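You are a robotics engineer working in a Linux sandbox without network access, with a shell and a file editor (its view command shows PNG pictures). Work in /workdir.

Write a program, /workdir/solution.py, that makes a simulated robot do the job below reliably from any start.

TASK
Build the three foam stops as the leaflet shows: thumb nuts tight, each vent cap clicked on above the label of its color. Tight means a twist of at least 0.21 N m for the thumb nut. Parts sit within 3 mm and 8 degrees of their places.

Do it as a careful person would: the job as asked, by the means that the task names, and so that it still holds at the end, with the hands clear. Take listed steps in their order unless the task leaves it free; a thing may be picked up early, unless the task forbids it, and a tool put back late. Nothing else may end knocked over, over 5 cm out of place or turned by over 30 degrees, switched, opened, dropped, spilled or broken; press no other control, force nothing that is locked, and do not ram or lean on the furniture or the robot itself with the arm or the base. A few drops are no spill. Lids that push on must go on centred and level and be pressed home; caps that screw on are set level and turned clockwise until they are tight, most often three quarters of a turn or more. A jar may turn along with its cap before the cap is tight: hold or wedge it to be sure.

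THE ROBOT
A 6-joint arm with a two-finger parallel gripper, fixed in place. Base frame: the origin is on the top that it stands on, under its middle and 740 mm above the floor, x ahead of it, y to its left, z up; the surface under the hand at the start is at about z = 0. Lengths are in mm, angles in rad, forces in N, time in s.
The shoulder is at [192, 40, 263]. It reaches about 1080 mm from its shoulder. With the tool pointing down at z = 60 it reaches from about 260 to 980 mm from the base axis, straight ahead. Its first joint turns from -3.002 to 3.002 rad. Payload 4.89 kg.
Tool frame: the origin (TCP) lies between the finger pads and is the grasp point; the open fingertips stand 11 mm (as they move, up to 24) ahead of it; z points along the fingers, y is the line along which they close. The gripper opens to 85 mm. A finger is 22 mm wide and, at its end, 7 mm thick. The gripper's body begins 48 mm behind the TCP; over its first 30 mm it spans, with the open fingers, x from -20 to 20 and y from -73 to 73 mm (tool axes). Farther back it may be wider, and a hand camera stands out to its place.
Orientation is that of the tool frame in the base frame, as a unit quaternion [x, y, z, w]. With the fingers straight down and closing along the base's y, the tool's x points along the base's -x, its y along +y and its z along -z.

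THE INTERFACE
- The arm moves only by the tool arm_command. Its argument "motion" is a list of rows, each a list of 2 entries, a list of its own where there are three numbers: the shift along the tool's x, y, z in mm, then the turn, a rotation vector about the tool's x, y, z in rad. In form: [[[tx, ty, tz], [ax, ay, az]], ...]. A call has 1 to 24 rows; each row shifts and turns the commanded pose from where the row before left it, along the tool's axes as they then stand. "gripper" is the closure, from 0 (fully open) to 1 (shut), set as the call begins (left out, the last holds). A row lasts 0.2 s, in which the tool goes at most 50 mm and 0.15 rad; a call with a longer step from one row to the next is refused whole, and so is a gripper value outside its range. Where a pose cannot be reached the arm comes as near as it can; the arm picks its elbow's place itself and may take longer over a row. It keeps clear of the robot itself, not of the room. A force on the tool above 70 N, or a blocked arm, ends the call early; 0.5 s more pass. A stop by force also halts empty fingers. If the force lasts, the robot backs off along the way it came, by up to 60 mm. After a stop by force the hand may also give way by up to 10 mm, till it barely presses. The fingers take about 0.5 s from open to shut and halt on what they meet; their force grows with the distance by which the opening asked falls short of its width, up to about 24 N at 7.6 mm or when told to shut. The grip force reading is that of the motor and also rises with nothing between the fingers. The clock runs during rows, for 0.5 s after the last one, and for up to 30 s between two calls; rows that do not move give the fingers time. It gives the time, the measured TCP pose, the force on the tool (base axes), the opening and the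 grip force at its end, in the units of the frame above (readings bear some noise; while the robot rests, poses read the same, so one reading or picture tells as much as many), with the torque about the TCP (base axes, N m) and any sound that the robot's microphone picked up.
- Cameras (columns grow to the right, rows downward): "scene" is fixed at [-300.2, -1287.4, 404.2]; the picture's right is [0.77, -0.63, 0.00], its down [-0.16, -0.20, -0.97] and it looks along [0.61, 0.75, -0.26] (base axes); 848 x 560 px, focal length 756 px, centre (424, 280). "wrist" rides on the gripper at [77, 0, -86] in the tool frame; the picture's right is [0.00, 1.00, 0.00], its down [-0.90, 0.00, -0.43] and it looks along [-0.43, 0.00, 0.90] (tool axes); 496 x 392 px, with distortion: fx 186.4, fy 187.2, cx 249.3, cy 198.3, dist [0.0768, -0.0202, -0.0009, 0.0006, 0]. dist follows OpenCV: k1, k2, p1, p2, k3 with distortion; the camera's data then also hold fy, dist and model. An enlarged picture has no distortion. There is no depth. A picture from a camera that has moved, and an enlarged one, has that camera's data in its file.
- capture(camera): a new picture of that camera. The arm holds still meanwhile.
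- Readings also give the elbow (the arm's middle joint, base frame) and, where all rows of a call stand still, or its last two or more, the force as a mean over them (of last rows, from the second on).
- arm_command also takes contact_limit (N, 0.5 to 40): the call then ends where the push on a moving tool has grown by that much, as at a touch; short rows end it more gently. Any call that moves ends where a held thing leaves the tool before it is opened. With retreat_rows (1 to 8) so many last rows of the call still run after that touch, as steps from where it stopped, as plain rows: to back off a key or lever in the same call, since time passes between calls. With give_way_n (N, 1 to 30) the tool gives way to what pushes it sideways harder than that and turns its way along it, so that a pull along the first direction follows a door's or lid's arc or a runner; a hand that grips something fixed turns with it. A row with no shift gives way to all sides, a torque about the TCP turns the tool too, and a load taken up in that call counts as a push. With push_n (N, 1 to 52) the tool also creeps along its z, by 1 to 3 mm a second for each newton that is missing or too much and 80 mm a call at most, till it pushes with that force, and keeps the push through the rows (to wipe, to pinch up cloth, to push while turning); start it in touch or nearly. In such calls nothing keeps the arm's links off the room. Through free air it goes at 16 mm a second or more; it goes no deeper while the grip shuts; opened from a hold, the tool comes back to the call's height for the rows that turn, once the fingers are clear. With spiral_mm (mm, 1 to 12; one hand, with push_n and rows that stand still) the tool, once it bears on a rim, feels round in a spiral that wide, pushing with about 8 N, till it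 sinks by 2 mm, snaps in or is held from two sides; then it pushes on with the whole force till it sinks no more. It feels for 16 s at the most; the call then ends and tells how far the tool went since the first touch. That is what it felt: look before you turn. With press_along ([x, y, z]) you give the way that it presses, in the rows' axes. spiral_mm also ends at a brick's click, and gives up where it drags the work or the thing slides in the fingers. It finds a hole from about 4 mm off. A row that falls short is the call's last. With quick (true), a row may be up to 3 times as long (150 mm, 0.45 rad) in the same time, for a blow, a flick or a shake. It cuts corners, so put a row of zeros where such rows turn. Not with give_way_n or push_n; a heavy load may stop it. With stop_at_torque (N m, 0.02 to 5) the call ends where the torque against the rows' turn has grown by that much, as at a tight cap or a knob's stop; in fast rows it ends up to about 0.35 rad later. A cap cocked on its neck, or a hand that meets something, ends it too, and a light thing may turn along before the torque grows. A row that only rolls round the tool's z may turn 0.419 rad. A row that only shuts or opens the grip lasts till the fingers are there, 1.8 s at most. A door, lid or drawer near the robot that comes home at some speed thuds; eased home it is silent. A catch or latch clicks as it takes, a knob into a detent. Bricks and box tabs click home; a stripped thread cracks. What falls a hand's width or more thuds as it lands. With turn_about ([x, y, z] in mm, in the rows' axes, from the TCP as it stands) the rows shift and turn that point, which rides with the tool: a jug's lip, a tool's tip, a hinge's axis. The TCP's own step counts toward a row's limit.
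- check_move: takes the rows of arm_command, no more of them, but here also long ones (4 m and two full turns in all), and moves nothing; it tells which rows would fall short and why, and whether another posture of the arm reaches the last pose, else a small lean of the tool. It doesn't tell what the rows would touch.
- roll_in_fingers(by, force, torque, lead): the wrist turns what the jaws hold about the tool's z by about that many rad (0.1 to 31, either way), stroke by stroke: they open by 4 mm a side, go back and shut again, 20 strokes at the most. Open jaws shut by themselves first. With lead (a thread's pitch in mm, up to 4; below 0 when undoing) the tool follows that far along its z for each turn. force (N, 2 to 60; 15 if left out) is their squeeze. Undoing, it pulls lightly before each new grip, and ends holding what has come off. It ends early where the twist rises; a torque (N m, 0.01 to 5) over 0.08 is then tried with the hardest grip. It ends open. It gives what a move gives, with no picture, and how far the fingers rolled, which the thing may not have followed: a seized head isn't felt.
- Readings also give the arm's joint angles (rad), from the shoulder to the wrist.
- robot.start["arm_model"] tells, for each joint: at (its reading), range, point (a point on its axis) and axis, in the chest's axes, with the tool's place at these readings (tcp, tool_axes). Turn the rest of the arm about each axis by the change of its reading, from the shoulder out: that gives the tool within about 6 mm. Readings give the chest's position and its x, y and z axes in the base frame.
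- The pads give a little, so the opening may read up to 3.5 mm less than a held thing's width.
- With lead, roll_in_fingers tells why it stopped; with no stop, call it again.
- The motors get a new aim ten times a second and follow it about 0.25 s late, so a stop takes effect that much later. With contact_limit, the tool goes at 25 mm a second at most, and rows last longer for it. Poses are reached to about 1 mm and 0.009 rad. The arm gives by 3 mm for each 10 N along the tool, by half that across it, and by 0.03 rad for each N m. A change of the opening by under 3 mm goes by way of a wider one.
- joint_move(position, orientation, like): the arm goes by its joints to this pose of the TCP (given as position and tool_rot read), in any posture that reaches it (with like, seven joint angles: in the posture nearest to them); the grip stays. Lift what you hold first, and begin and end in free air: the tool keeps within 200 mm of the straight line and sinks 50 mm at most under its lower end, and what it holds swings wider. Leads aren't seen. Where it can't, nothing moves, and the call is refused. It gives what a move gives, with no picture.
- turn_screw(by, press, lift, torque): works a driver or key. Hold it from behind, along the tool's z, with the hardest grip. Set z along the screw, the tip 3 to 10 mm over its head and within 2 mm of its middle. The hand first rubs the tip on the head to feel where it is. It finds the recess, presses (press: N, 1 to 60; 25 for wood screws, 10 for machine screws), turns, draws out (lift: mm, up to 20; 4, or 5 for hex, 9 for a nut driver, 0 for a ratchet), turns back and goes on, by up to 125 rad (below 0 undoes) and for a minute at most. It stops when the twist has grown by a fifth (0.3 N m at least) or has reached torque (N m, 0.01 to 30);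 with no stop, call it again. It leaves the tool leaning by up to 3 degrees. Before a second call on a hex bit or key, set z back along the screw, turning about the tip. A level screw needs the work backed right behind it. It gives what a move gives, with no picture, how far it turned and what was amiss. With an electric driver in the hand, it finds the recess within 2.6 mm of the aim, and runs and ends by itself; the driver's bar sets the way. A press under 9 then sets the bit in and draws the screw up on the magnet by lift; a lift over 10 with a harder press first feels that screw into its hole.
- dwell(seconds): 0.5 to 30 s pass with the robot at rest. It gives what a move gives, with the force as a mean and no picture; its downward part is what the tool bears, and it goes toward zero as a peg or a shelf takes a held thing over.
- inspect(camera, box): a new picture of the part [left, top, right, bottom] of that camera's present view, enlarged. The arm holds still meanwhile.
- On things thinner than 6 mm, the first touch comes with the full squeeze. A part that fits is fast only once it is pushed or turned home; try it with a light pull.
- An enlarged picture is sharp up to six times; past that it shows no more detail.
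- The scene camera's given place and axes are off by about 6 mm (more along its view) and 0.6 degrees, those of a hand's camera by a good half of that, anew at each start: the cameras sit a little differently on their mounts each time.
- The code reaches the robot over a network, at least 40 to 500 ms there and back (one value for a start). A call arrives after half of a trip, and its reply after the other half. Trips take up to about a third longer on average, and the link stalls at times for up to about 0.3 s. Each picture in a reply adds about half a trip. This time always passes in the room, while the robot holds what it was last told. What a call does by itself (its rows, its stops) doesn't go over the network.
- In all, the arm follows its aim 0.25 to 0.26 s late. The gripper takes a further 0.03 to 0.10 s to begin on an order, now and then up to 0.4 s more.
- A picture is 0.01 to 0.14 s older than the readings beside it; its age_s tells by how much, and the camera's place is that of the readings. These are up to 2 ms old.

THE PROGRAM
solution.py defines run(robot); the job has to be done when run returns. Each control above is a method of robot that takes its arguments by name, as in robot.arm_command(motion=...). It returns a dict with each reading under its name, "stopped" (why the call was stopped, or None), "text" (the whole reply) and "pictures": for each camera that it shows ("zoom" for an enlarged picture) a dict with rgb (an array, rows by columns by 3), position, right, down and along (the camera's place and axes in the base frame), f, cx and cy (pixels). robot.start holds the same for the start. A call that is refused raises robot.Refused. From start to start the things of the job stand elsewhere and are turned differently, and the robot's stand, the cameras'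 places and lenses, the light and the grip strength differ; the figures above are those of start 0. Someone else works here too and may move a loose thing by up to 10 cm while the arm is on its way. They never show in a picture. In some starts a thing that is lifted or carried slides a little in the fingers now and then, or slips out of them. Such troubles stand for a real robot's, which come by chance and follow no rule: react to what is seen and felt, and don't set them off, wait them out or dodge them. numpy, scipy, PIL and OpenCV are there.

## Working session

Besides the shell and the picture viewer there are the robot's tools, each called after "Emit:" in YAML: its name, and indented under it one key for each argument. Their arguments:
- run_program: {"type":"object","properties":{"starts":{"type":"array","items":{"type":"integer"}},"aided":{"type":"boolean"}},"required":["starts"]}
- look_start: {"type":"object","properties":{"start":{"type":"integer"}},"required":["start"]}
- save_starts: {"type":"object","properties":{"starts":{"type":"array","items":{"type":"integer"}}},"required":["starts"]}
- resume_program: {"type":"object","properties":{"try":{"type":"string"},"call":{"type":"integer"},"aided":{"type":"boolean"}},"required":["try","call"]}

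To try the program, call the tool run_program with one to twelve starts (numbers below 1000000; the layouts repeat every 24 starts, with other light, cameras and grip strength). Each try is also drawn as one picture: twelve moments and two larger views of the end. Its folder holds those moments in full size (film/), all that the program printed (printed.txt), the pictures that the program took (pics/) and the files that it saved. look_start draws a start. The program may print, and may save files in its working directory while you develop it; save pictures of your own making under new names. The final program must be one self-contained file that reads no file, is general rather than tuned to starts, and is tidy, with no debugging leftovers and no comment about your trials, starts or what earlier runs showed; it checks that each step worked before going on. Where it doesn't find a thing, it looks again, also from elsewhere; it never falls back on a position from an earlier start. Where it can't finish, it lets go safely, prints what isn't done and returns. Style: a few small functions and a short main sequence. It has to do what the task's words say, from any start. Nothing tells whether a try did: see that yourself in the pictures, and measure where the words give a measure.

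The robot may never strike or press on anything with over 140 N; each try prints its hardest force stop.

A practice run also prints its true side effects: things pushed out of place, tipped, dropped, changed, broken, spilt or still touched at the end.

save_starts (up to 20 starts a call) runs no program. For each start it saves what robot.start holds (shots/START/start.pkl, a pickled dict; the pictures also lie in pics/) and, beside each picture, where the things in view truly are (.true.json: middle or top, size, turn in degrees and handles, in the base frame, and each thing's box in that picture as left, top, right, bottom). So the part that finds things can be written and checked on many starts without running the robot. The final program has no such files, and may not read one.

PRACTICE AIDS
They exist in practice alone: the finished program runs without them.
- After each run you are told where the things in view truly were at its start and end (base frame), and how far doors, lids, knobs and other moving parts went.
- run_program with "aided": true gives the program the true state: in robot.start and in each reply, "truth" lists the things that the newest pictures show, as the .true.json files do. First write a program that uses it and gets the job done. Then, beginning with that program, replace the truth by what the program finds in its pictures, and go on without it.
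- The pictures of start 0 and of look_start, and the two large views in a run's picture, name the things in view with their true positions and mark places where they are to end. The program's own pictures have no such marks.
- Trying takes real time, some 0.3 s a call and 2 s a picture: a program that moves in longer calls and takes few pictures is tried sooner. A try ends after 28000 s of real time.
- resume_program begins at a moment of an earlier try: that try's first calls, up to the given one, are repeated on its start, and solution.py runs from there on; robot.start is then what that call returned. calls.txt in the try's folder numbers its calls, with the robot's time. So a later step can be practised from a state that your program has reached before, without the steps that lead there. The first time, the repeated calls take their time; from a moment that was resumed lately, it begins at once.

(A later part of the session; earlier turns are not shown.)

```bash
cd /workdir; cat src/50_bench.py src/55_plan.py
```

```text
# ---------------------------------------------------------------- what stands where

def shares(views, ground, *shades):
    """For each shade, the share of the views that show it at each place."""
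    shown = [view.shows(ground) for view in views]
    for shade in shades:
        votes = sum(seen & (view.read(view.shades[shade], ground) > 0.5) for view, seen in zip(views, shown))
        yield votes / np.maximum(sum(shown), 1)


def table_top(bare):
    """The cells within the outline of the largest stretch of bare table."""
    stretches, count = ndimage.label(ndimage.binary_opening(bare, np.ones((5, 5))))
    if not count:
        raise Unfinished("the table does not show in the pictures")
    largest = stretches == np.bincount(stretches[stretches > 0]).argmax()
    return cv2.fillConvexPoly(np.zeros(bare.shape, np.uint8), cv2.convexHull(np.argwhere(largest.T)), 1) > 0


def clutter_heights(covered, wood, paper):
    """The seals' rail is low and a leaflet's stand slopes up; all else counts as the taller the wider it is."""
    depth = CELL * ndimage.distance_transform_edt(ndimage.binary_opening(covered, np.ones((3, 3))))
    patches, count = ndimage.label(depth)
    rail, leaflet = (ndimage.mean(share, patches, range(count + 1))[patches] > 0.3 for share in (wood, paper))
    rail &= np.isin(patches, patches[depth > 20])
    behind = CELL * np.cumsum(ndimage.maximum_filter1d(leaflet & (depth > 0), 99, axis=0), axis=1)
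    heights = [0, np.where(depth > 20, SEAL.rest, 1), np.minimum(35 + 1.7 * behind, 270)]
    return np.select([depth == 0, rail, leaflet], heights, np.minimum(50 + 1.4 * depth, 240))


def stand_posts():
    x1, x2, y1, y2, top = STAND
    return [[x, y, 15, top] for x in np.linspace(x1, x2 - 15, 12) for y in np.linspace(y1 + 15, y2 - 15, 24)]


def same_place(part, others):
    """How many of the others are such a part at this place."""
    return sum(other.kind == part.kind and gap(part.middle, other.middle) < 15 for other in others)


class Bench:
    """Knows the loose parts, what is built, and all else on the table as upright posts (x, y, radius, top)."""

    def __init__(self, eyes, plate, views):
        self.eyes, self.arm, self.plate, self.first_views = eyes, eyes.arm, plate, views
        self.built = [[], [], []]       # the kinds on each rod
        self.loose, self.mistaken, self.homes = [], [], []
        self.grip, self.on_rod, self.failed_axes = None, False, []      # of the step under way
        self.survey(views)
        self.homes = list(self.loose)

    def steps(self):
        """The parts in the leaflet's order, with their stations."""
        rounds = [[kind] * 3 for kind in (SEAL, FLOAT, TUBE, HEAD, NUT)] + [[CAPS[c] for c in self.plate.colours]]
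        return [(kind, station) for kinds in rounds for station, kind in enumerate(kinds)]

    def missing(self):
        return [(kind, station) for kind, station in self.steps() if kind not in self.built[station]]

    def forget(self, part):
        self.loose = [other for other in self.loose if other is not part]

    def floor(self, places):
        return LABEL_Z * self.plate.covers(places)

    def on_station(self, kind, station, foot):
        """Such a part, upright on this station's rod with its foot at that height."""
        return Part.standing(kind, self.plate.rod(station) + foot * UP)

    def survey(self, views):
        """Keeps the parts that still show where they were, seeks the rest, and maps all else."""
        along, across = np.mgrid[-640:641:CELL, -320:521:CELL]
        ground = self.plate.point(along[..., None], across[..., None])
        bare, wood, paper = shares(views, ground, "table", "wood", "paper")
        table = table_top(bare > 0)
        self.loose = [part for part in self.loose if part.known and rating(views, part) > 0.35]
        for kind in (TUBE, FLOAT, HEAD, SEAL, *CAPS.values(), NUT):
            self.add_parts(views, kind, ground[table] + self.floor(ground[table])[:, None] * UP)
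        self.add_clutter(ground, table & (bare == 0), wood, paper)
        from_edge = CELL * ndimage.distance_transform_edt(np.pad(table, 1))[1:-1, 1:-1]
        handy = (from_edge > 80) & (abs(gap(ground, SHOULDER) - 580) < 180) & (ground[..., 0] > 160)
        self.inland = ground[::8, ::8][handy[::8, ::8]]

    def add_parts(self, views, kind, ground):
        """At first the parts stand ready; later they may lie in any way, but hardly where something else showed."""
        first = views is self.first_views
        wanted = sum(other == kind for other, _ in self.missing()) - sum(part.kind == kind for part in self.loose)
        homes = [home for home in self.homes if home.kind == kind and not same_place(home, self.mistaken)]
        overlooked = len(homes) < sum(other == kind for other, _ in self.steps())
        models = [Part.standing(kind, kind.rest * UP)] if first else postures(kind, 8)
        found = [pair for model in models if wanted for pair in spot_parts(views, model, ground)]
        for score, part in sorted(found, key=lambda pair: 0.4 * same_place(pair[1], self.mistaken) - pair[0]):
            taken = any(gap(part.middle, near.middle) < 0.7 * (kind.radius + near.kind.radius) for near in self.loose)
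            likely = overlooked or same_place(part, homes) or rating(self.first_views, part) < score - 0.2
            if wanted and score > (0.6 if first else 0.45) and likely and not taken:
                self.loose.append(part)
                wanted -= 1

    def add_clutter(self, ground, covered, wood, paper):
        """Turns what hides the table into posts, but for the loose parts."""
        plate = self.plate.covers(ground)
        for part in self.loose:
            covered &= (gap(ground, part.middle) > part.extent + 14) | (part.kind == SEAL and part.known)
        tops = np.where(plate, LABEL_Z, clutter_heights(covered & ~plate, wood, paper))
        chosen = (tops > 0) & (~ndimage.binary_erosion(tops > 0) | ((np.indices(tops.shape) % 4).sum(0) == 0))
        posts = np.column_stack([ground[chosen][:, :2], np.full(chosen.sum(), CELL / 2), tops[chosen]])
        self.fixed = np.vstack([posts, stand_posts()])
        self.arm.tall = self.fixed[self.fixed[:, 3] > 150]

    def station_posts(self, station):
        """The rod, the spigot, the body, the parts on them, and the two hose barbs."""
        rod, shapes = self.plate.rod(station), [(5, ROD_TOP), (19, SPIGOT_TOP), (28, SEAL.seat)]
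        shapes += [(kind.radius, kind.seat + kind.height) for kind in self.built[station]]
        barbs = [[*(rod + 40 * flat(self.plate.yaw + turn))[:2], 12, 28] for turn in (1.1, 2.05)]
        return [[*rod[:2], radius, top] for radius, top in shapes] + barbs

    def posts(self, but_part=None, but_station=None):
        parts = [[*part.middle[:2], part.extent, part.top] for part in self.loose if part is not but_part]
        stations = [self.station_posts(station) for station in range(3) if station != but_station]
        return np.vstack([self.fixed, *parts, *stations])

    def free_places(self, kind):
        """Where to set such a part down: a seal on its rail, others near the plate where there is room."""
        if kind == SEAL:
            pegs = [home.foot for home in self.homes if home.kind == SEAL]
            return [peg for peg in pegs if all(gap(peg, part.foot) > 45 for part in self.loose)]
        posts = self.posts()
        room = (cdist(self.inland[:, :2], posts[:, :2]) - posts[:, 2]).min(1)
        return self.inland[np.argsort(gap(self.inland, self.plate.middle) / 6 - np.minimum(room, 120))[:12:4]]


# ---------------------------------------------------------------- choosing how to hold a part

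HEADINGS = np.radians(np.arange(0, 360, 7.5))
FITTING_LEANS = (0.0, 0.15, 0.3, 0.4, 0.5, 0.6, 0.7, 0.8, 0.9)
RIGHTING_LEANS = (0.0, 0.3, -0.3, 0.5, -0.5, -0.6, -0.7, 0.7, 0.85, 0.95, 1.05)


@dataclass(frozen=True)
class Grip:
    kind: Kind
    middle: np.ndarray      # of the part, in the tool's frame
    lean: float             # of the hand, at which the part is upright

    def carry_z(self, axes):
        """The TCP's height at which the part passes over the rods."""
        return CARRY_FOOT + self.kind.height / 2 - (axes @ self.middle)[2]


def usual_grip(kind, lean):
    """The grip on a part that stands ready: by the lower corner of the fingertips."""
    beside_corner = 11 * max(1 - lean / 0.85, 0) * np.cos(lean)
    from_corner = np.array([beside_corner, 0, kind.height / 2 - kind.tips]) @ orientation(0.0, lean)
    return Grip(kind, np.array([-11, 0, finger_reach(2 * kind.radius)]) + from_corner, lean)


@cache
def low_grip(kind, lean, stances):
    """The surest grip whose fingertips clear the floor at each stance (the hand's lean, the middle's height)."""
    x, back = np.mgrid[-20:21, -30:20:0.5].reshape(2, -1)
    line = np.linspace(*kind.waist, 40)[:, None]
    on_pad = (abs(x + line * np.sin(lean)) < 10) & (abs(back + line * np.cos(lean) - 11) < 10.5)
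    worth = np.minimum(on_pad.mean(0) * (np.ptp(line) + 4), 14) - np.hypot(x, back - 6) / 10
    for tilt, height in stances:
        worth[height - 11 * abs(np.sin(tilt)) - x * np.sin(tilt) - back * np.cos(tilt) < 1] = -np.inf
    best = worth.argmax()
    if worth[best] > 2.5:
        return Grip(kind, np.array([x[best], 0, finger_reach(2 * kind.radius) - back[best]]), lean)


def shortfall(grip):
    """How far over its seat a part must be let go, lest the hand meet the rod's tip."""
    points = (hand_points(2 * grip.kind.radius) - grip.middle) @ orientation(0.0, grip.lean).T
    over_rod = points[gap(points, 0) < 7.5][:, 2].min(initial=ROD_TOP) + grip.kind.height / 2
    return max(ROD_TOP + 2 - grip.kind.seat - over_rod, 0)


def awkwardness(grip, tcp, axes, posts, near):
    """The cost of a pose: for the arm's strain, and for little room round its links or round the hand."""
    low = posture(tcp, axes)
    if not (low and posture(at_z(tcp, max(CARRY_Z, grip.carry_z(axes))), axes)):
        return np.inf
    (strain, balls), hand = low, hand_points(2 * grip.kind.radius + GAPE)
    points = tcp + hand @ axes.T
    low_points = points[points[:, 2] < near[:, 3].max(initial=0) + 20]
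    by_hand = min(clearance(low_points, 0, near), points[hand[:, 2] < -45, 2].min())
    by_links = min(clearance(balls[:, :3], balls[:, 3], posts[posts[:, 3] > 20]), (balls[:, 2] - balls[:, 3]).min())
    if min(by_hand, by_links) < -5:
        return np.inf
    return strain + max(12 - by_hand, 0) ** 2 / 6 + max(30 - by_links, 0) ** 2 / 20


def best_axes(bench, grip, middle, lean, posts, headings=HEADINGS):
    """The least awkward of these headings for holding the part at this place: its cost, and the tool's axes."""
    near, best = posts[gap(posts[:, :3], middle) - posts[:, 2] < 220], (np.inf, None)
    for heading in headings:
        axes = orientation(heading, lean)
        cost = awkwardness(grip, middle - axes @ grip.middle, axes, posts, near)
        cost += 20 * sum(np.linalg.norm(turn_between(axes, other)) < 0.25 for other in bench.failed_axes)
        best = min(best, (cost, axes), key=cost_of)
    return best


def plan_fitting(bench, parts, station):
    """The easiest of these parts, the grip on it, and the tool's axes for picking it up and for putting it on."""
    kind, best = parts[0].kind, (HOPELESS, None)
    seat = bench.on_station(kind, station, kind.seat)
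    parts = sorted(parts, key=lambda part: part.middle @ flat(bench.plate.yaw))     # like the stations: short ways
    for lean in sorted(FITTING_LEANS, key=lambda lean: abs(lean - kind.lean)):
        grip = usual_grip(kind, lean)
        cost = 10 * abs(lean - kind.lean) + shortfall(grip) * (1.0 if kind == SEAL else 0.1)
        if cost < best[0]:
            put_cost, put_axes = best_axes(bench, grip, seat.middle, lean, bench.posts(but_station=station))
            for rank, part in enumerate(parts):
                pick_cost, pick_axes = best_axes(bench, grip, part.middle, lean, bench.posts(but_part=part))
                total = cost + pick_cost + put_cost + 3 * rank
                best = min(best, (total, (part, grip, pick_axes, put_axes)), key=cost_of)
    return best[1]


def resting_height(kind, tilt):
    return kind.height / 2 if abs(np.cos(tilt)) > 0.7 else kind.radius


def plan_resting(bench, grip, lean):
    """Where and how to set the held part down with the hand at this lean: the cost, the tool's axes, its middle."""
    posts, best = bench.posts(), (np.inf, None, None)
    for place in bench.free_places(grip.kind):
        middle = place + resting_height(grip.kind, grip.lean - lean) * UP
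        best = min(best, (*best_axes(bench, grip, middle, lean, posts, HEADINGS[::2]), middle), key=cost_of)
    return best


def righting_grips(part, heading, lean):
    """Grips on a fallen part with this hand, each with the lean for setting it down and the tilt that is then left."""
    kind, along = part.kind, part.axis @ orientation(heading, lean)
    upright = np.arctan2(along[0], -along[2])
    upright = wrap(2 * upright) / 2 if kind.reversible else upright
    for tilt in [0] if kind == SEAL else np.pi / 2 * np.array([0, 1, -1, 2]):
        down = wrap(upright - tilt)
        stances = (lean, part.middle[2] - part.lowest()), (down, resting_height(kind, tilt) + kind.rest)
        grip = -0.75 < down < 1.1 and low_grip(kind, upright, stances)
        if grip:
            yield grip, down, tilt


def plan_righting(bench, part):
    """The grip on a fallen part, the tool's axes for picking it up, and the lean at which to set it down.

    It is set down upright if that can be done in one go; else on its side, or at least where there is more room.
    """
    posts, toward, picks, best = bench.posts(but_part=part), bearing_of(part.axis), [], (HOPELESS, None)
    choices = [HEADINGS] if abs(part.axis[2]) > 0.996 else [[toward], [toward + np.pi]]
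    for headings, lean in product(choices, RIGHTING_LEANS):
        for grip, down, tilt in righting_grips(part, headings[0], lean):
            cost, axes = best_axes(bench, grip, part.middle, lean, posts, headings)
            picks.append((cost + 20 * abs(tilt) + 3 * (lean ** 2 + down ** 2), grip, axes, down))
    for cost, grip, axes, down in sorted(picks, key=cost_of):
        if cost < best[0]:
            best = min(best, (cost + plan_resting(bench, grip, down)[0], (grip, axes, down)), key=cost_of)
    return best[1]
```

```bash
cd /workdir; cat src/60_build.py; cat dev/build.sh; cat dev/u.py; cat dev/cache.py
```

```text
# ---------------------------------------------------------------- handling a part

def holding(bench):
    return bench.grip is not None and -4 < bench.arm.opening - 2 * bench.grip.kind.radius < 2


def hover_height(bench, part, goal, axes):
    """How far over its goal the open hand is still clear of the part and of all that stands near."""
    hand, posts = goal + hand_points(2 * part.kind.radius + GAPE) @ axes.T, bench.posts(but_part=part)
    near, height = posts[gap(posts[:, :3], goal) - posts[:, 2] < 220], part.top + 15 - hand[:, 2].min()
    while clearance(hand + height * UP, 0, near) < 8:
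        height += 10
    return height


def pick(bench, part, grip, axes):
    """Grips the part, after a last close look if it stands ready."""
    arm, goal = bench.arm, part.middle - axes @ grip.middle
    hover = hover_height(bench, part, goal, axes) * UP
    arm.travel(goal + hover + 25 * UP, axes, gripper=closure(2 * part.kind.radius + GAPE))
    if part.known:
        seen, quality = fit_part([bench.eyes.close(part.box(12))], part, ACROSS)
        if quality < 0.5:
            bench.forget(part)
            raise Setback("it is not where it was")
        part.middle, goal = seen.middle, seen.middle - axes @ grip.middle
    arm.line(goal + hover, axes)
    if arm.feel(goal, axes, 6):
        arm.settle(goal, axes)
    if arm.tcp[2] > goal[2] + 4:
        raise Setback("the fingers met something beside it")
    bench.forget(part)
    arm.grip(0)
    bench.grip = replace(grip, middle=(part.middle - arm.tcp) @ axes * [1, 0, 1])
    if not holding(bench):
        raise Setback("the fingers missed it")


def carry(bench, middle, axes):
    """Brings the held part's middle to this place, passing over the rods."""
    arm, grip = bench.arm, bench.grip
    goal = middle - axes @ grip.middle
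    arm.travel(goal, axes, height=max(grip.carry_z(axes), grip.carry_z(arm.axes)))
    if not holding(bench):
        raise Setback("it slipped out of the fingers")
    return goal


def let_go(bench):
    """Opens the fingers a little and lifts the hand clear."""
    arm, bench.grip = bench.arm, None
    arm.grip(arm.opening + 12)
    arm.lift(CARRY_Z)


def set_down(bench, lean):
    """Sets the held part down on a free place, with the hand at this lean."""
    grip = bench.grip
    _, axes, middle = plan_resting(bench, grip, lean)
    if axes is None:
        raise Setback("there is no room to set it down")
    goal = carry(bench, middle + 30 * UP, axes)
    if bench.arm.line(goal - 18 * UP, axes, contact_limit=4):
        bench.arm.follow([(goal - depth * UP, axes) for depth in range(20, 35)], contact_limit=3)
    let_go(bench)
    bench.loose.append(Part(grip.kind, middle, axes @ orientation(0.0, grip.lean)[2]))


def sink(bench, goal, axes, slack):
    """Lowers the tool to about the goal; where the held part bears on something before, feels round for the hole."""
    arm = bench.arm
    for spiral in (4, 7, None):
        arm.feel(at_z(arm.aim, goal[2]), axes, 12)
        if not holding(bench):
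            raise Setback("it slipped out of the fingers")
        if arm.tcp[2] < goal[2] + slack:
            return
        if spiral and arm.push(10, spiral_mm=spiral):
            arm.line(at_z(goal, arm.tcp[2] + 3), axes)
    raise Setback("it did not go all the way on")


def put_on(bench, station, axes):
    """Carries the held part to its rod, lowers it till it bears on its seat, and lets it go."""
    arm, kind = bench.arm, bench.grip.kind
    over = carry(bench, bench.on_station(kind, station, ROD_TOP + 6).middle, axes)
    arm.settle(over, axes)
    base, seat = over - (ROD_TOP + 6) * UP, kind.seat + max(shortfall(bench.grip), -kind.tips)
    if kind in (SEAL, TUBE) and seat < SPIGOT_TOP:
        sink(bench, base + (SPIGOT_TOP + 5) * UP, axes, 8)
        arm.settle(base + (SPIGOT_TOP + 5) * UP, axes)
    sink(bench, base + (seat - 2) * UP, axes, 5.5)
    if kind in CAPS.values():
        arm.push(15)
    let_go(bench)


def widest_stroke(arm, tcp):
    """The tool's axes at the start of the widest turn that it can make here, pointing down, and that turn."""
    headings = wrist_and_azimuth(tcp, orientation(0.0, 0.0))[1] + np.pi + np.arange(2.6, -2.7, -0.2)
    stretches, _ = ndimage.label([arm.fits(tcp, orientation(heading, 0.0)) for heading in headings])
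    lengths = np.bincount(stretches, minlength=2)[1:]
    if lengths.max() < 5:
        raise Unfinished("the hand has no room to turn a thumb nut")
    headings = headings[stretches == lengths.argmax() + 1]
    return orientation(headings[0], 0.0), np.ptp(headings)


def twist_home(arm, stroke):
    """Twists in ever longer jerks, which slipping fingers pass on best; gives the most that the wrist felt."""
    jerks, felt = 0.1 * 1.25 ** np.arange(11), 0.0
    for jerk in jerks[np.cumsum(jerks) < stroke]:
        if felt < FIRM:
            arm.roll(jerk)
            felt = max(felt, arm.reply["wrist_torque"][2])
    return felt


def tighten(bench, station):
    """Runs the nut down stroke by stroke, and twists it till it was felt firm once or tight twice."""
    arm, goal = bench.arm, bench.plate.rod(station) + (NUT_TIPS + finger_reach(2 * NUT.radius)) * UP
    axes, stroke = widest_stroke(arm, goal)
    arm.travel(goal + 30 * UP, axes, gripper=closure(2 * NUT.radius + 12))
    start, down, proofs = arm.reply["joint angles"][-1], False, 0
    for _ in range(int(50 / stroke) + 8):
        if not (arm.feel(goal, axes, 8) and arm.settle(goal, axes)):
            raise Setback("the fingers met something beside it")
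        arm.grip(0)
        if abs(arm.opening - 2 * NUT.radius) > 4:
            raise Setback("the fingers missed it")
        if down:
            felt = twist_home(arm, stroke)
            down, proofs = felt > TIGHT / 2, proofs + (felt > TIGHT) + (felt >= FIRM)
        else:
            down = not arm.roll(stroke, lead=THREAD, stop_at_torque=TIGHT / 2)
        if proofs >= 2:
            return let_go(bench)
        arm.grip(2 * NUT.radius + 12)
        arm.roll(start - arm.reply["joint angles"][-1])
    raise Setback("it did not come tight")


def click(bench, station, kind):
    """Presses a cap home with the shut fingertips."""
    arm, grip = bench.arm, Grip(kind, np.array([0, 0, finger_reach(0) + kind.height / 2]), 0.0)
    cap = bench.on_station(kind, station, kind.seat)
    axes = best_axes(bench, grip, cap.middle, 0.0, bench.posts(but_station=station))[1]
    if axes is None:
        raise Unfinished("the hand can't get over a vent cap")
    goal = cap.middle - axes @ grip.middle
    arm.travel(goal + 15 * UP, axes, gripper=1.0)
    if not arm.line(goal - 4 * UP, axes, contact_limit=5):
        arm.push(25)
    arm.line(goal + 25 * UP, axes)
    if not arm.snapped:
        raise Setback("it did not click")


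# ---------------------------------------------------------------- the steps

def examine(bench, part):
    """Takes a close look at a part whose posture is in doubt, and stands it up if need be."""
    kind, views = part.kind, bench.eyes.round_about(part, bench.posts(but_part=part))
    bench.forget(part)
    seen, quality = find_posture(views, part, bench.floor(part.middle)) if views else (None, 0)
    if quality < 0.45:
        return bench.mistaken.append(part)
    bench.loose.append(seen)
    seen.known = seen.axis[2] > 0.99 and (kind != SEAL or abs(seen.foot[2] - SEAL.rest) < 3)
    if seen.known:
        seen.axis = UP
    else:
        right(bench, seen)


def right(bench, part):
    """Picks up a part that has fallen or is hemmed in, and sets it down better."""
    plan = plan_righting(bench, part)
    if plan is None:
        raise Unfinished(f"a {part.kind.name} lies where the hand can't get at it")
    grip, axes, lean = plan
    part.known = False
    pick(bench, part, grip, axes)
    set_down(bench, lean)


def fit(bench, kind, station):
    """Takes such a part, standing it up first if it has fallen, and puts it on."""
    for _ in range(8):
        parts = sorted((part for part in bench.loose if part.kind == kind), key=lambda part: part.known)
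        if not parts:
            raise Setback("none was found")
        plan = parts[0].known and plan_fitting(bench, parts, station)
        if plan:
            part, grip, pick_axes, put_axes = plan
            pick(bench, part, grip, pick_axes)
            return put_on(bench, station, put_axes)
        (right if parts[0].known else examine)(bench, parts[0])
    raise Setback("it would not stand up")


def look_at_rod(bench, kind, station):
    """Such a part as it shows on this rod, on its seat or hanging above; None if none does."""
    seat = bench.on_station(kind, station, kind.seat)
    views = bench.eyes.round_about(seat, bench.posts(but_station=station))
    guesses = [replace(seat, middle=seat.middle + rise * UP) for rise in (0, 6, 12)]
    for size, way in product((0.5, 1), flat(HEADINGS[::6])) if kind == SEAL else ():
        guesses.append(Part(kind, seat.middle + size * (11 * UP + 15 * way), unit(UP + size * way / 2)))
    seen, quality = max((fit_part(views, guess, ANY_WAY) for guess in guesses if views), key=quality_of, default=(0, 0))
    if quality > 0.45 and gap(seen.middle, seat.middle) < 22 and seen.middle[2] > seat.middle[2] - 8:
        return seen


def square_up(bench, kind, station):
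    """Shuts the fingers about the rod from two sides, so that a part that hangs there drops onto its seat."""
    arm, grip = bench.arm, usual_grip(kind, kind.lean * 1.4)
    middle, posts = bench.on_station(kind, station, kind.seat).middle, bench.posts(but_station=station)
    for diagonal in bench.plate.yaw + np.radians([45, -45]):
        axes = best_axes(bench, grip, middle, grip.lean, posts, diagonal + np.radians([-15, 0, 15, 165, 180, 195]))[1]
        if axes is not None:
            goal = middle - axes @ grip.middle
            arm.travel(at_z(goal, CARRY_Z), axes, gripper=0.0)
            if arm.feel(goal, axes, 6):
                arm.grip(2 * kind.radius + 8)
                arm.grip(2 * kind.radius)
            let_go(bench)


def check_seat(bench, kind, station):
    """Tells whether such a part shows on this rod; if it hangs above its seat, sees to that."""
    seen = look_at_rod(bench, kind, station)
    if seen and seen.middle[2] > kind.seat + kind.height / 2 + 3:
        bench.on_rod = True
        square_up(bench, kind, station)
        raise Setback("it hung above its seat")
    return bool(seen)


def recover(bench, kind, station):
    """Frees the hand after a setback, and finds out whether the part is on its rod all the same."""
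    arm, grip = bench.arm, bench.grip
    middle = arm.tcp + arm.axes @ grip.middle if grip else arm.tcp
    at_rod, foot = gap(middle, bench.plate.rod(station)) < 30, middle[2] - kind.height / 2
    threaded = bool(grip) and at_rod and foot < ROD_TOP - 3
    if holding(bench) and not (threaded and foot < kind.seat + 20):
        return set_down(bench, np.clip(grip.lean, -0.7, 1.05))
    let_go(bench)
    if at_rod:
        bench.on_rod = check_seat(bench, kind, station) or threaded


def attempt_step(bench, kind, station, attempt):
    """Does what is left of the step; after a setback, first finds out how things stand."""
    if attempt:
        recover(bench, kind, station)
    if attempt and not bench.on_rod:
        bench.survey(list(tour(bench.eyes, bench.plate, 0.15 * (attempt % 4 - 1))))
    if not bench.on_rod:
        fit(bench, kind, station)
        bench.on_rod = True
        if kind == SEAL:    # it can tip in the fingers unfelt
            check_seat(bench, kind, station)
    if kind == NUT:
        tighten(bench, station)
    if kind in CAPS.values() and not bench.arm.snapped:
        click(bench, station, kind)


def do_step(bench, kind, station):
    """Puts one part on, and makes it fast if it is a nut or a cap."""
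    bench.arm.snapped, bench.on_rod, bench.failed_axes = False, False, []
    for attempt in range(ATTEMPTS):
        try:
            attempt_step(bench, kind, station, attempt)
            return bench.built[station].append(kind)
        except Setback as setback:
            print(f"{kind.name}, foam stop {station + 1}: {setback}")
            bench.failed_axes.append(bench.arm.axes)
    raise Unfinished(f"a {kind.name} could not be put on")


def withdraw(bench):
    """Lowers whatever is held till it rests, lets it go, and lifts the hand clear."""
    arm = bench.arm
    if holding(bench):
        with suppress(Setback):
            arm.feel(at_z(arm.aim, 0), arm.aim_axes, 4)
    with suppress(Setback):
        let_go(bench)
        arm.lift(300)


def run(robot):
    eyes, bench = Eyes(Arm(robot)), None
    try:
        bench = Bench(eyes, *measure_plate(eyes, find_plate(eyes)))
        for kind, station in bench.steps():
            do_step(bench, kind, station)
        print("The three foam stops are built.")
    except (Unfinished, robot.Refused) as reason:
        left = [f"{kind.name} on foam stop {station + 1}" for kind, station in bench.missing()] if bench else ["all"]
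        print(f"Stopped: {reason}. Not done: {', '.join(left)}.")
    if bench:
        withdraw(bench)
#!/bin/bash
cd /workdir
if [ -z "$1" ]; then cat src/*.py > solution.py; else (cat src/*.py dev/hook.py; echo "$2"; cat $1) > solution.py; fi
python -c "exec(open('/workdir/solution.py').read())" && wc -l solution.py
import sys; sys.path.insert(0,'dev')
from load import *
from PIL import Image
def pics(run):
    out=[]
    for f in sorted(glob.glob(f'runs/{run}/pics/*.json')):
        n,cam=f.split('/')[-1][:-5].split('_',1); d=json.load(open(f)); d['file']=f[:-5]+'.png'; out.append((int(n),cam,d))
    return out
def view(d,mount=None):
    v=View({**d,'rgb':np.array(Image.open(d['file']).convert('RGB'))}); v.file=d['file']
    return v if mount is None else v.remount(mount)
def groups(run):
    """runs of wide pictures (tours)"""
    P=pics(run); G=[[]]; last=0
    for n,cam,d in P:
        if cam=='wrist':
            if n-last>8: G.append([])
            G[-1].append((n,d)); last=n
    return P,G
def recal(run):
    P,G=groups(run); W=[view(d) for n,d in G[0]][2:]; end=G[0][-1][0]+1
    s,plate=spot_plate([view(P[1][2]),view(P[0][2])],SHOULDER,1000,7); s,plate=spot_plate([view(G[0][1][1])],plate.middle,260,2)
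    C=[view(d) for n,cam,d in P if cam=='zoom' and n<=end]
    tcps=[v.given[0]-v.given[1]@np.zeros(3) for v in C]
    plate,mount,share=calibrate(C,tcps,plate)
    return plate,mount,[v.remount(mount) for v in W],P,G
def sheet(vs,cols=4,f='dev/m1.png',size=(496,392)):
    ims=[cv2.resize(v if isinstance(v,np.ndarray) else v.rgb,size) for v in vs]; ims+=[ims[0]*0]*(-len(ims)%cols)
    cv2.imwrite(f,np.vstack([np.hstack(ims[i:i+cols]) for i in range(0,len(ims),cols)])[...,::-1])
import sys; sys.path.insert(0,'dev')
from t_margin import *
def cached(run):
    """plate, first views, loose parts"""
    f=f'dev/cache/{run}.pkl'; os.makedirs('dev/cache',exist_ok=True)
    if not os.path.exists(f):
        plate,W=tour_of(run); e=A(); e.arm=A(); b=Bench(e,plate,W)
        for v in W: v.__dict__.pop('shades',None)
        pickle.dump(((plate.middle,plate.yaw,plate.colours),[v.__dict__ for v in W],[(p.kind.name,p.middle) for p in b.loose]),open(f,'wb'))
    p,D,L=pickle.load(open(f,'rb')); W=[]
    for d in D: v=View.__new__(View); v.__dict__.update(d); W.append(v)
    return Plate(*p),W,[Part(KINDS[k],m,UP,True) for k,m in L]
ALL=[f'020_start{s}' for s in range(12,18)]+[f'018_start{s}' for s in (24,25,27,28,29,31,32,34)]+[f'019_start{s}' for s in (26,30,48,52,53,57)]+[f'016_start{s}' for s in (0,2,6,7,9,11)]
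if __name__=='__main__':
  for run in ALL[int(sys.argv[1])::2]:
    plate,W,L=cached(run); S=[p.middle for p in L if p.kind==SEAL]; cap=[p for p in L if p.kind==CAPS['orange']][0]
    pts={'cap':cap.middle+3*flat(np.arange(6.)),'label':plate.point((plate.colours.index('orange')-1)*PITCH+np.array([-33,33,0,0])[:,None],np.array([0,0,10,-10])[:,None],4.3),'rail':np.array([at_z((a+b)/2,12) for a in S for b in S if 60<gap(a,b)<80]+[at_z(a,20) for a in S])}
    R={k:[] for k in pts}; U=[]
    for v in W:
        hue,sat,val=cv2.split(cv2.cvtColor(v.rgb/np.float32(255),cv2.COLOR_RGB2HSV)); u=np.median(val[(sat>0.27)&(val>0.1)&(hue>148)&(hue<205)]); U.append(u)
        for k,p in pts.items():
            ok=v.shows(p)&(v.read(sat>0.45,p)>0.9)&(abs(v.read(hue,p)-28)<14); R[k]+=list(v.read(val,p)[ok]/u)
    print(run[4:],'usual %.2f'%np.median(U),*[f'{k} '+' '.join('%.2f'%x for x in np.percentile(r,[10,50,90])) for k,r in R.items()],flush=True)
```

```bash
cd /workdir; cat dev/load.py; cat dev/t_margin.py; cat dev/t_round.py; cat dev/t_all.py; cat dev/ed.py; cat dev/hook.py; cat dev/trace.py
```

```text
import glob,pickle,json,sys,time
for f in sorted(glob.glob('/workdir/src/*.py')): exec(compile(open(f).read(),f,'exec'))
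np.set_printoptions(precision=1,suppress=True,linewidth=220)
def truth(s):
    T={}
    for f in glob.glob(f'/workdir/shots/{s}/pics/*.true.json'):
        for t in json.load(open(f))['things']: T[(t['name'],tuple(t['centre']))]=t
    return list(T.values())
def logof(run): return pickle.load(open(f'/workdir/runs/{run}/log.pkl','rb'))
KN={'chamber seal':SEAL,'float':FLOAT,'sight tube':TUBE,'chamber head':HEAD,'thumb nut':NUT,**{k.name:k for k in CAPS.values()}}
def tourdata(s,run=None):
    L=logof(run or f'008_start{s}'); m,y,c,mount=pickle.load(open(f'/workdir/dev/cal_{s}.pkl','rb'))
    W=[View(r['pictures']['wrist']).remount(mount) for n,k,r in L if n=='capture'][1:]
    return L,Plate(m,y,c),mount,W
KINDS={k.name:k for k in KN.values()}
def notes(run): return pickle.load(open(f'/workdir/runs/{run}/notes.pkl','rb'))
def calof(run):
    c=[k for t,i,k in notes(run) if t=='cal'][-1]; return Plate(c['middle'],c['yaw'],c['colours']),c['mount']
def tname(k): return {'seal':'chamber seal','head':'chamber head'}.get(k.name,k.name)
def first_tour(run):
    L=logof(run); plate,mount=calof(run); i1=[i for t,i,k in notes(run) if t=='cal'][-1]
    W=[View(r['pictures']['wrist']).remount(mount) for n,k,r in L[:i1+1] if n=='capture' and 'wrist' in r['pictures']][-24:]
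    return plate,W
RUNS=['009_start%d'%s for s in (0,1,2,6,7,9)]+['010_start%d'%s for s in (0,2,3,4,5,8)]
def ground_of(plate,views):
    along, across = np.mgrid[-640:641:4, -320:481:4]
    ground = plate.point(along[..., None], across[..., None])
    bare=sum(v.shows(ground)&(v.read(v.shades['table'],ground)>0.5) for v in views)
    table = cv2.fillConvexPoly(np.zeros(bare.shape, np.uint8), cv2.convexHull(np.argwhere(bare.T)), 1) > 0
    return ground,table
import sys; sys.path.insert(0,'dev')
from u import *
import os
class A: pass
def tour_of(run):
    if os.path.exists(f'runs/{run}/notes.pkl'): return first_tour(run)
    plate,mount,W,P,G=recal(run); return plate,W
if __name__=='__main__':
  for run in sys.argv[1:]:
    plate,W=tour_of(run)
    along,across=np.mgrid[-1000:1001:8,-600:801:8]; g=plate.point(along[...,None],across[...,None])
    t=table_top(next(shares(W,g,'table'))>0)
    out=f'{run} table along {along[t].min()}..{along[t].max()} across {across[t].min()}..{across[t].max()}'
    g,t=ground_of(plate,W); g=g[t]; g=g+LABEL_Z*plate.covers(g)[:,None]*UP; L=[]; true=[]
    for k in (TUBE,FLOAT,HEAD,SEAL,*CAPS.values(),NUT):
        f=sorted(spot_parts(W,Part.standing(k,k.rest*UP),g),key=lambda x:-x[0]); n=1 if 'cap' in k.name else 3
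        f=[x for x in f if not any(gap(x[1].middle,p.middle)<0.7*(k.radius+p.kind.radius) for p in true)]
        true+=[p for s,p in f[:n]]
        out+=f' {k.name.replace("sight ","").replace("thumb ","")[:2]} {f[n-1][0]*100:.0f}/{(f[n][0] if len(f)>n else 0)*100:.0f}'
        L+=[[(p.middle-plate.middle)@flat(plate.yaw+a) for a in (0,np.pi/2)] for s,p in f[:n]]
    print(out,np.min(L,0).round(),np.max(L,0).round(),flush=True)
import sys; sys.path.insert(0,'dev')
from u import *
class A: pass
def eyes_of(lens,axes0,fixed):
    arm=Arm.__new__(Arm); arm.tall=fixed[fixed[:,3]>150]
    def travel(t,a,**k): arm.tcp,arm.axes=t,a
    arm.travel=travel
    e=Eyes.__new__(Eyes); e.arm=arm; e.mount=np.zeros(9); e.lens=lens; e.held=axes0.T@View(lens).axes
    e.close=lambda p:e.foresee(arm.tcp,arm.axes); return e
def show(e,b,p,posts,tag):
    t=time.time(); V=e.round_about(p,posts); print(tag,p.middle.round(),[(v.eye-p.middle)[:2].round().astype(int).tolist() for v in V],'%.1fs'%(time.time()-t))
if __name__=='__main__':
    lens=logof('019_start26')[0][2]['pictures']['wrist']; ax0=Rot.from_quat(logof('019_start26')[0][2]['tool_rot']).as_matrix()
    plate,mount,fixed,loose=pickle.load(open('/tmp/b13.pkl','rb'))
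    b=Bench.__new__(Bench); b.plate=plate; b.fixed=fixed; b.loose=[]; b.built=[[SEAL,FLOAT,TUBE,HEAD]]*2+[[SEAL,FLOAT,TUBE]]
    e=eyes_of(lens,ax0,fixed)
    for k,m in loose: show(e,b,Part(KINDS[k],m,UP),b.posts(),k[-5:])
    for a,c in ((-46,71),(52,60),(0,0),(0,110),(140,47)): show(e,b,Part.standing(NUT,plate.point(a,c,4)),b.posts(),'plate')
    for k in (SEAL,TUBE,CAPS['red']):
        for s in (0,2): show(e,b,b.on_station(k,s,k.seat),b.posts(but_station=s),'rod '+k.name[-4:])
import sys; sys.path.insert(0,'dev')
from b import *
for run in sys.argv[1:]:
    b,W=bench_of(run); arm=Arm.__new__(Arm); arm.tall=b.arm.tall; out=[]; n=len(b.loose); bad=0
    for kind,st in b.steps():
        parts=[p for p in b.loose if p.kind==kind]
        r=plan_fitting(b,parts,st) if parts else None
        if not r: out.append(f'{kind.name[:3]}:NONE'); b.forget(parts[0]) if parts else 0; b.built[st].append(kind); continue
        p,g,a1,a2=r; l=heading_and_lean(a1)[1]
        c=best_axes(b,g,p.middle,l,b.posts(but_part=p))[0]+best_axes(b,g,b.on_station(kind,st,kind.seat).middle,l,b.posts(but_station=st))[0]
        s=(p.middle-a1@g.middle,a1); e=(b.on_station(kind,st,172).middle-a2@g.middle,a2)
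        unfit=min(sum(not arm.fits(*q) for q in route(s,e,max(g.carry_z(a1),g.carry_z(a2))+rise,d)[:-1]) for rise,d in product((0,60,110),(False,True)))
        if c>8 or unfit: out.append(f'{kind.name[:3]}:{c:.0f}/{unfit}')
        b.forget(p); b.built[st].append(kind)
    print(run,n,*out,flush=True)
def sub(p,*pairs):
    p='/workdir/src/'+p; s=open(p).read()
    for a,b in pairs:
        assert s.count(a)==1,(p,a,s.count(a))
        s=s.replace(a,b)
    open(p,'w').write(s)
def between(p,a,b):
    s=open('/workdir/src/'+p).read(); i=s.index(a); return s[i:s.index(b,i)]

import pickle, time, traceback
_PLAIN=('hardest press','stops so far','mean force','clock','position','tool_rot','ft_force','wrist_torque','opening','grasp_force','joint','elbow','chest','picture','zoom','wrist:','scene:','truth')
class Spy:
    """dev: logs every call"""
    def __init__(s,robot): s.r=robot; s.start=robot.start; s.Refused=robot.Refused; s.L=[('start',{},robot.start)]; s.out=[]; s.clock=0; s.truth=[]; s.notes=[]
    def __getattr__(s,name):
        def call(**kw):
            r=getattr(s.r,name)(**kw); s.L.append((name,kw,r)); s.clock=r.get('clock',s.clock) or s.clock
            s.truth=r.get('truth') or s.truth
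            if name not in ('capture','inspect'):
                odd=[l[:150] for l in r['text'].splitlines() if not l.startswith(_PLAIN)]
                if odd: log('   !',name,'|'.join(odd),np.array(r.get('ft_force',0)))
            return r
        return call
    def save(s):
        pickle.dump(s.L,open('log.pkl','wb')); pickle.dump(s.notes,open('notes.pkl','wb')); open('out.txt','w').write('\n'.join(s.out)+'\n')
SPY=None
def log(*a):
    np.set_printoptions(precision=1,suppress=True,linewidth=250)
    SPY.out.append(f'[{len(SPY.L)-1} {SPY.clock:.0f}s] '+' '.join(f'{x:.2f}' if isinstance(x,float) else str(x) for x in a))
def keep(tag,**kw): SPY.notes.append((tag,len(SPY.L)-1,kw))
def spied(main):
    def run(robot):
        global SPY; SPY=Spy(robot)
        try: main(SPY)
        except Exception: log(traceback.format_exc()); print('CRASH')
        finally: SPY.save()
    return run
def after(owner,name,fn):
    ns=globals() if owner is None else None
    old=ns[name] if ns else getattr(owner,name)
    def new(*a,**k):
        try: r=old(*a,**k)
        except Exception as e:
            if type(e).__name__ in ('Setback','Unfinished') and not hasattr(e,'logged'): e.logged=1; log('   SETBACK',name,e)
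            raise
        fn(r,*a,**k); return r
    if ns: ns[name]=new
    else: setattr(owner,name,new)
_N={'seal':'chamber seal','head':'chamber head'}
def true_near(kind,foot):
    c=[t for t in SPY.truth if t['name']==_N.get(kind.name,kind.name)]
    if not c: return '-'
    t=min(c,key=lambda t:np.linalg.norm(np.array(t['centre'])-foot-kind.height/2*UP))
    d=np.array(t['centre'])-foot-kind.height/2*UP
    return f"true-est {np.round(d,1)} tilt {t['tilt']}" if np.linalg.norm(d)<130 else '-'
def near(part,far=60):
    c=[t for t in SPY.truth if t['name']==_N.get(part.kind.name,part.kind.name)]
    if not c: return '-'
    t=min(c,key=lambda t:np.linalg.norm(np.array(t['centre'])-part.middle)); d=np.array(t['centre'])-part.middle
    return f"true-est {np.round(d,1)} tilt {t['tilt']}" if np.linalg.norm(d)<far else '-'
def hl(a): return np.degrees(heading_and_lean(a)).round()
B=[None]
after(None,'calibrate',lambda r,*a:(log('plate',r[0].middle,np.degrees(r[0].yaw),r[1],r[2]),keep('cal',middle=r[0].middle,yaw=r[0].yaw,colours=r[0].colours,mount=r[1])))
def _sv(r,b,v):
    B[0]=b; log('survey',len(v),'views',len(b.loose),'of',len(b.missing()),[(p.kind.name,p.middle.round().tolist(),p.axis.round(1).tolist()) for p in b.loose if not p.known])
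    keep('survey',fixed=b.fixed,n=len(v))
after(Bench,'survey',_sv)
after(None,'plan_fitting',lambda r,b,ps,s:log('==',ps[0].kind.name,s,*([r[0].middle,hl(r[2]),hl(r[3]),'short',float(shortfall(r[1]))] if r else ['NOTE no plan'])))
after(None,'plan_righting',lambda r,b,p:log('   NOTE right',p.kind.name,p.middle,p.axis*10,*([r[0].middle,'upright at',float(np.degrees(r[0].lean)),hl(r[1]),'down',float(np.degrees(r[2]))] if r else ['no plan'])))
after(None,'find_posture',lambda r,v,p,f:(log('   NOTE posture',p.kind.name,len(v),r[0].middle,r[0].axis*10,float(r[1]),near(r[0])),keep('posture',kind=p.kind.name,middle=p.middle,axis=p.axis,n=len(v))))
def _fp(r,v,p,f):
    LASTQ.append(r)
    if f is ACROSS: log('   fit',r[0].middle-p.middle,float(r[1]),near(r[0])); keep('fit',kind=p.kind.name,middle=p.middle)
after(None,'fit_part',_fp)
after(None,'pick',lambda r,b,p,g,a:log('   held',b.grip.middle-g.middle,'opening',b.arm.opening))
after(None,'sink',lambda r,b,g,a,s:log('   sink over',float(b.arm.tcp[2]-g[2]),'in hand',near(Part(b.grip.kind,b.arm.tcp+b.arm.axes@b.grip.middle,UP))))
after(Arm,'push',lambda r,arm,*a,**k:log('   push',a,k,arm.tcp))
def nutyaw(arm):
    t=[t['yaw'] for t in SPY.truth if t['name']=='thumb nut' and gap(np.array(t['centre']),arm.tcp)<5 and t['centre'][2]>130]
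    return t[0] if t else np.nan
Y0=[0]
def past(arm): return float(np.degrees(wrap(np.radians(Y0[0]-nutyaw(arm)))))
def _ws(r,arm,tcp): Y0[0]=nutyaw(arm); log('   stroke',float(r[1]))
after(None,'widest_stroke',_ws)
def _th(r,arm,s):
    log('   TWIST',float(r),'past',past(arm),'gf',arm.reply['grasp_force'])
    if STRIP and not STRIPPED and arm.reply['grasp_force']>40 and r>FIRM and np.isfinite(past(arm)):
        STRIPPED.append(1)
        for i in range(STRIP): arm.roll(0.41); log('   TWIST strip',arm.reply['wrist_torque'][2],past(arm))
STRIPPED=[]
after(None,'twist_home',_th)
_lg=let_go
def let_go(b):
    if b.grip: 
        p=Part(b.grip.kind,b.arm.tcp+b.arm.axes@b.grip.middle,UP); n=near(p)
        if p.middle[2]<60 and min(gap(p.middle,b.plate.rod(s)) for s in range(3))>20: log('   NOTE letting go',n)
    _lg(b)
after(None,'set_down',lambda r,b,l:log('   NOTE set down',b.loose[-1].middle,b.loose[-1].axis*10))
LASTQ=[]
def _la(r,b,k,s):
    seat=Part.standing(k,b.plate.rod(s)+k.seat*UP); q=max(LASTQ[-(19 if k==SEAL else 3):],key=lambda x:x[1])
    log('   NOTE look_at_rod',k.name,bool(r),q[0].middle-seat.middle,float(q[1]),near(seat,40)); keep('rod',kind=k.name,station=s)
after(None,'look_at_rod',_la)
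after(None,'square_up',lambda r,b,k,s:log('   NOTE squared up'))
after(None,'click',lambda r,*a:log('   NOTE clicked'))
for _n in ('put_on','tighten','fit','carry','recover','check_seat'): after(None,_n,lambda *a:None)
# injected troubles: DROPS={key: {(kind name, station): (share of route, extra lean) or slide mm or 'look'}}
_put=put_on
def put_on(bench,station,axes):
    kind=bench.grip.kind
    d=DROPS.get(KEY[0],{}).pop((kind.name.split()[-1],station),None)
    if isinstance(d,tuple):
        arm=bench.arm; goal=bench.plate.rod(station)+230*UP
        poses=route((arm.aim,arm.aim_axes),(goal,axes),230,False); n=max(1,int(len(poses)*d[0]))
        arm.follow(poses[:n]); h,l=heading_and_lean(arm.aim_axes); a=orientation(h,l+d[1])
        if d[1] and arm.fits(arm.aim,a): arm.line(arm.aim,a)
        arm.grip(85); arm.grip(0); log('   NOTE injected drop',kind.name,arm.tcp); raise Setback('injected drop')
    if isinstance(d,int):
        log('   NOTE injected slide',kind.name,d); bench.grip=replace(bench.grip,middle=bench.grip.middle+d*UP@axes)
    if isinstance(d,float):
        log('   NOTE injected side slide',kind.name,d); bench.grip=replace(bench.grip,middle=bench.grip.middle+d*flat(heading_and_lean(axes)[0])@axes)
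    if d in ('rod','hang'):
        arm=bench.arm; over=carry(bench,Part.standing(kind,bench.plate.rod(station)+(ROD_TOP+6)*UP).middle,axes)
        if d=='hang': arm.line(over-75*UP+[0,0,0],contact_limit=8); over=arm.aim+([5,6,0] if kind==SEAL else [2,2,0])
        arm.line(over+[1.5,1,0]); arm.grip(85); arm.grip(0); log('   NOTE injected drop on rod',kind.name); raise Setback('injected drop')
    _put(bench,station,axes)
    if d=='look':
        look_at_rod(bench,kind,station)
        if station==0: look_at_rod(bench,kind,1)
KEY=[None]
_run=spied(run)
def run(robot):
    KEY[0]=next((k for k in DROPS if 'truth' in robot.start and abs(robot.start['truth'][0]['centre'][0]-k)<2.5),None)
    _run(robot)
```

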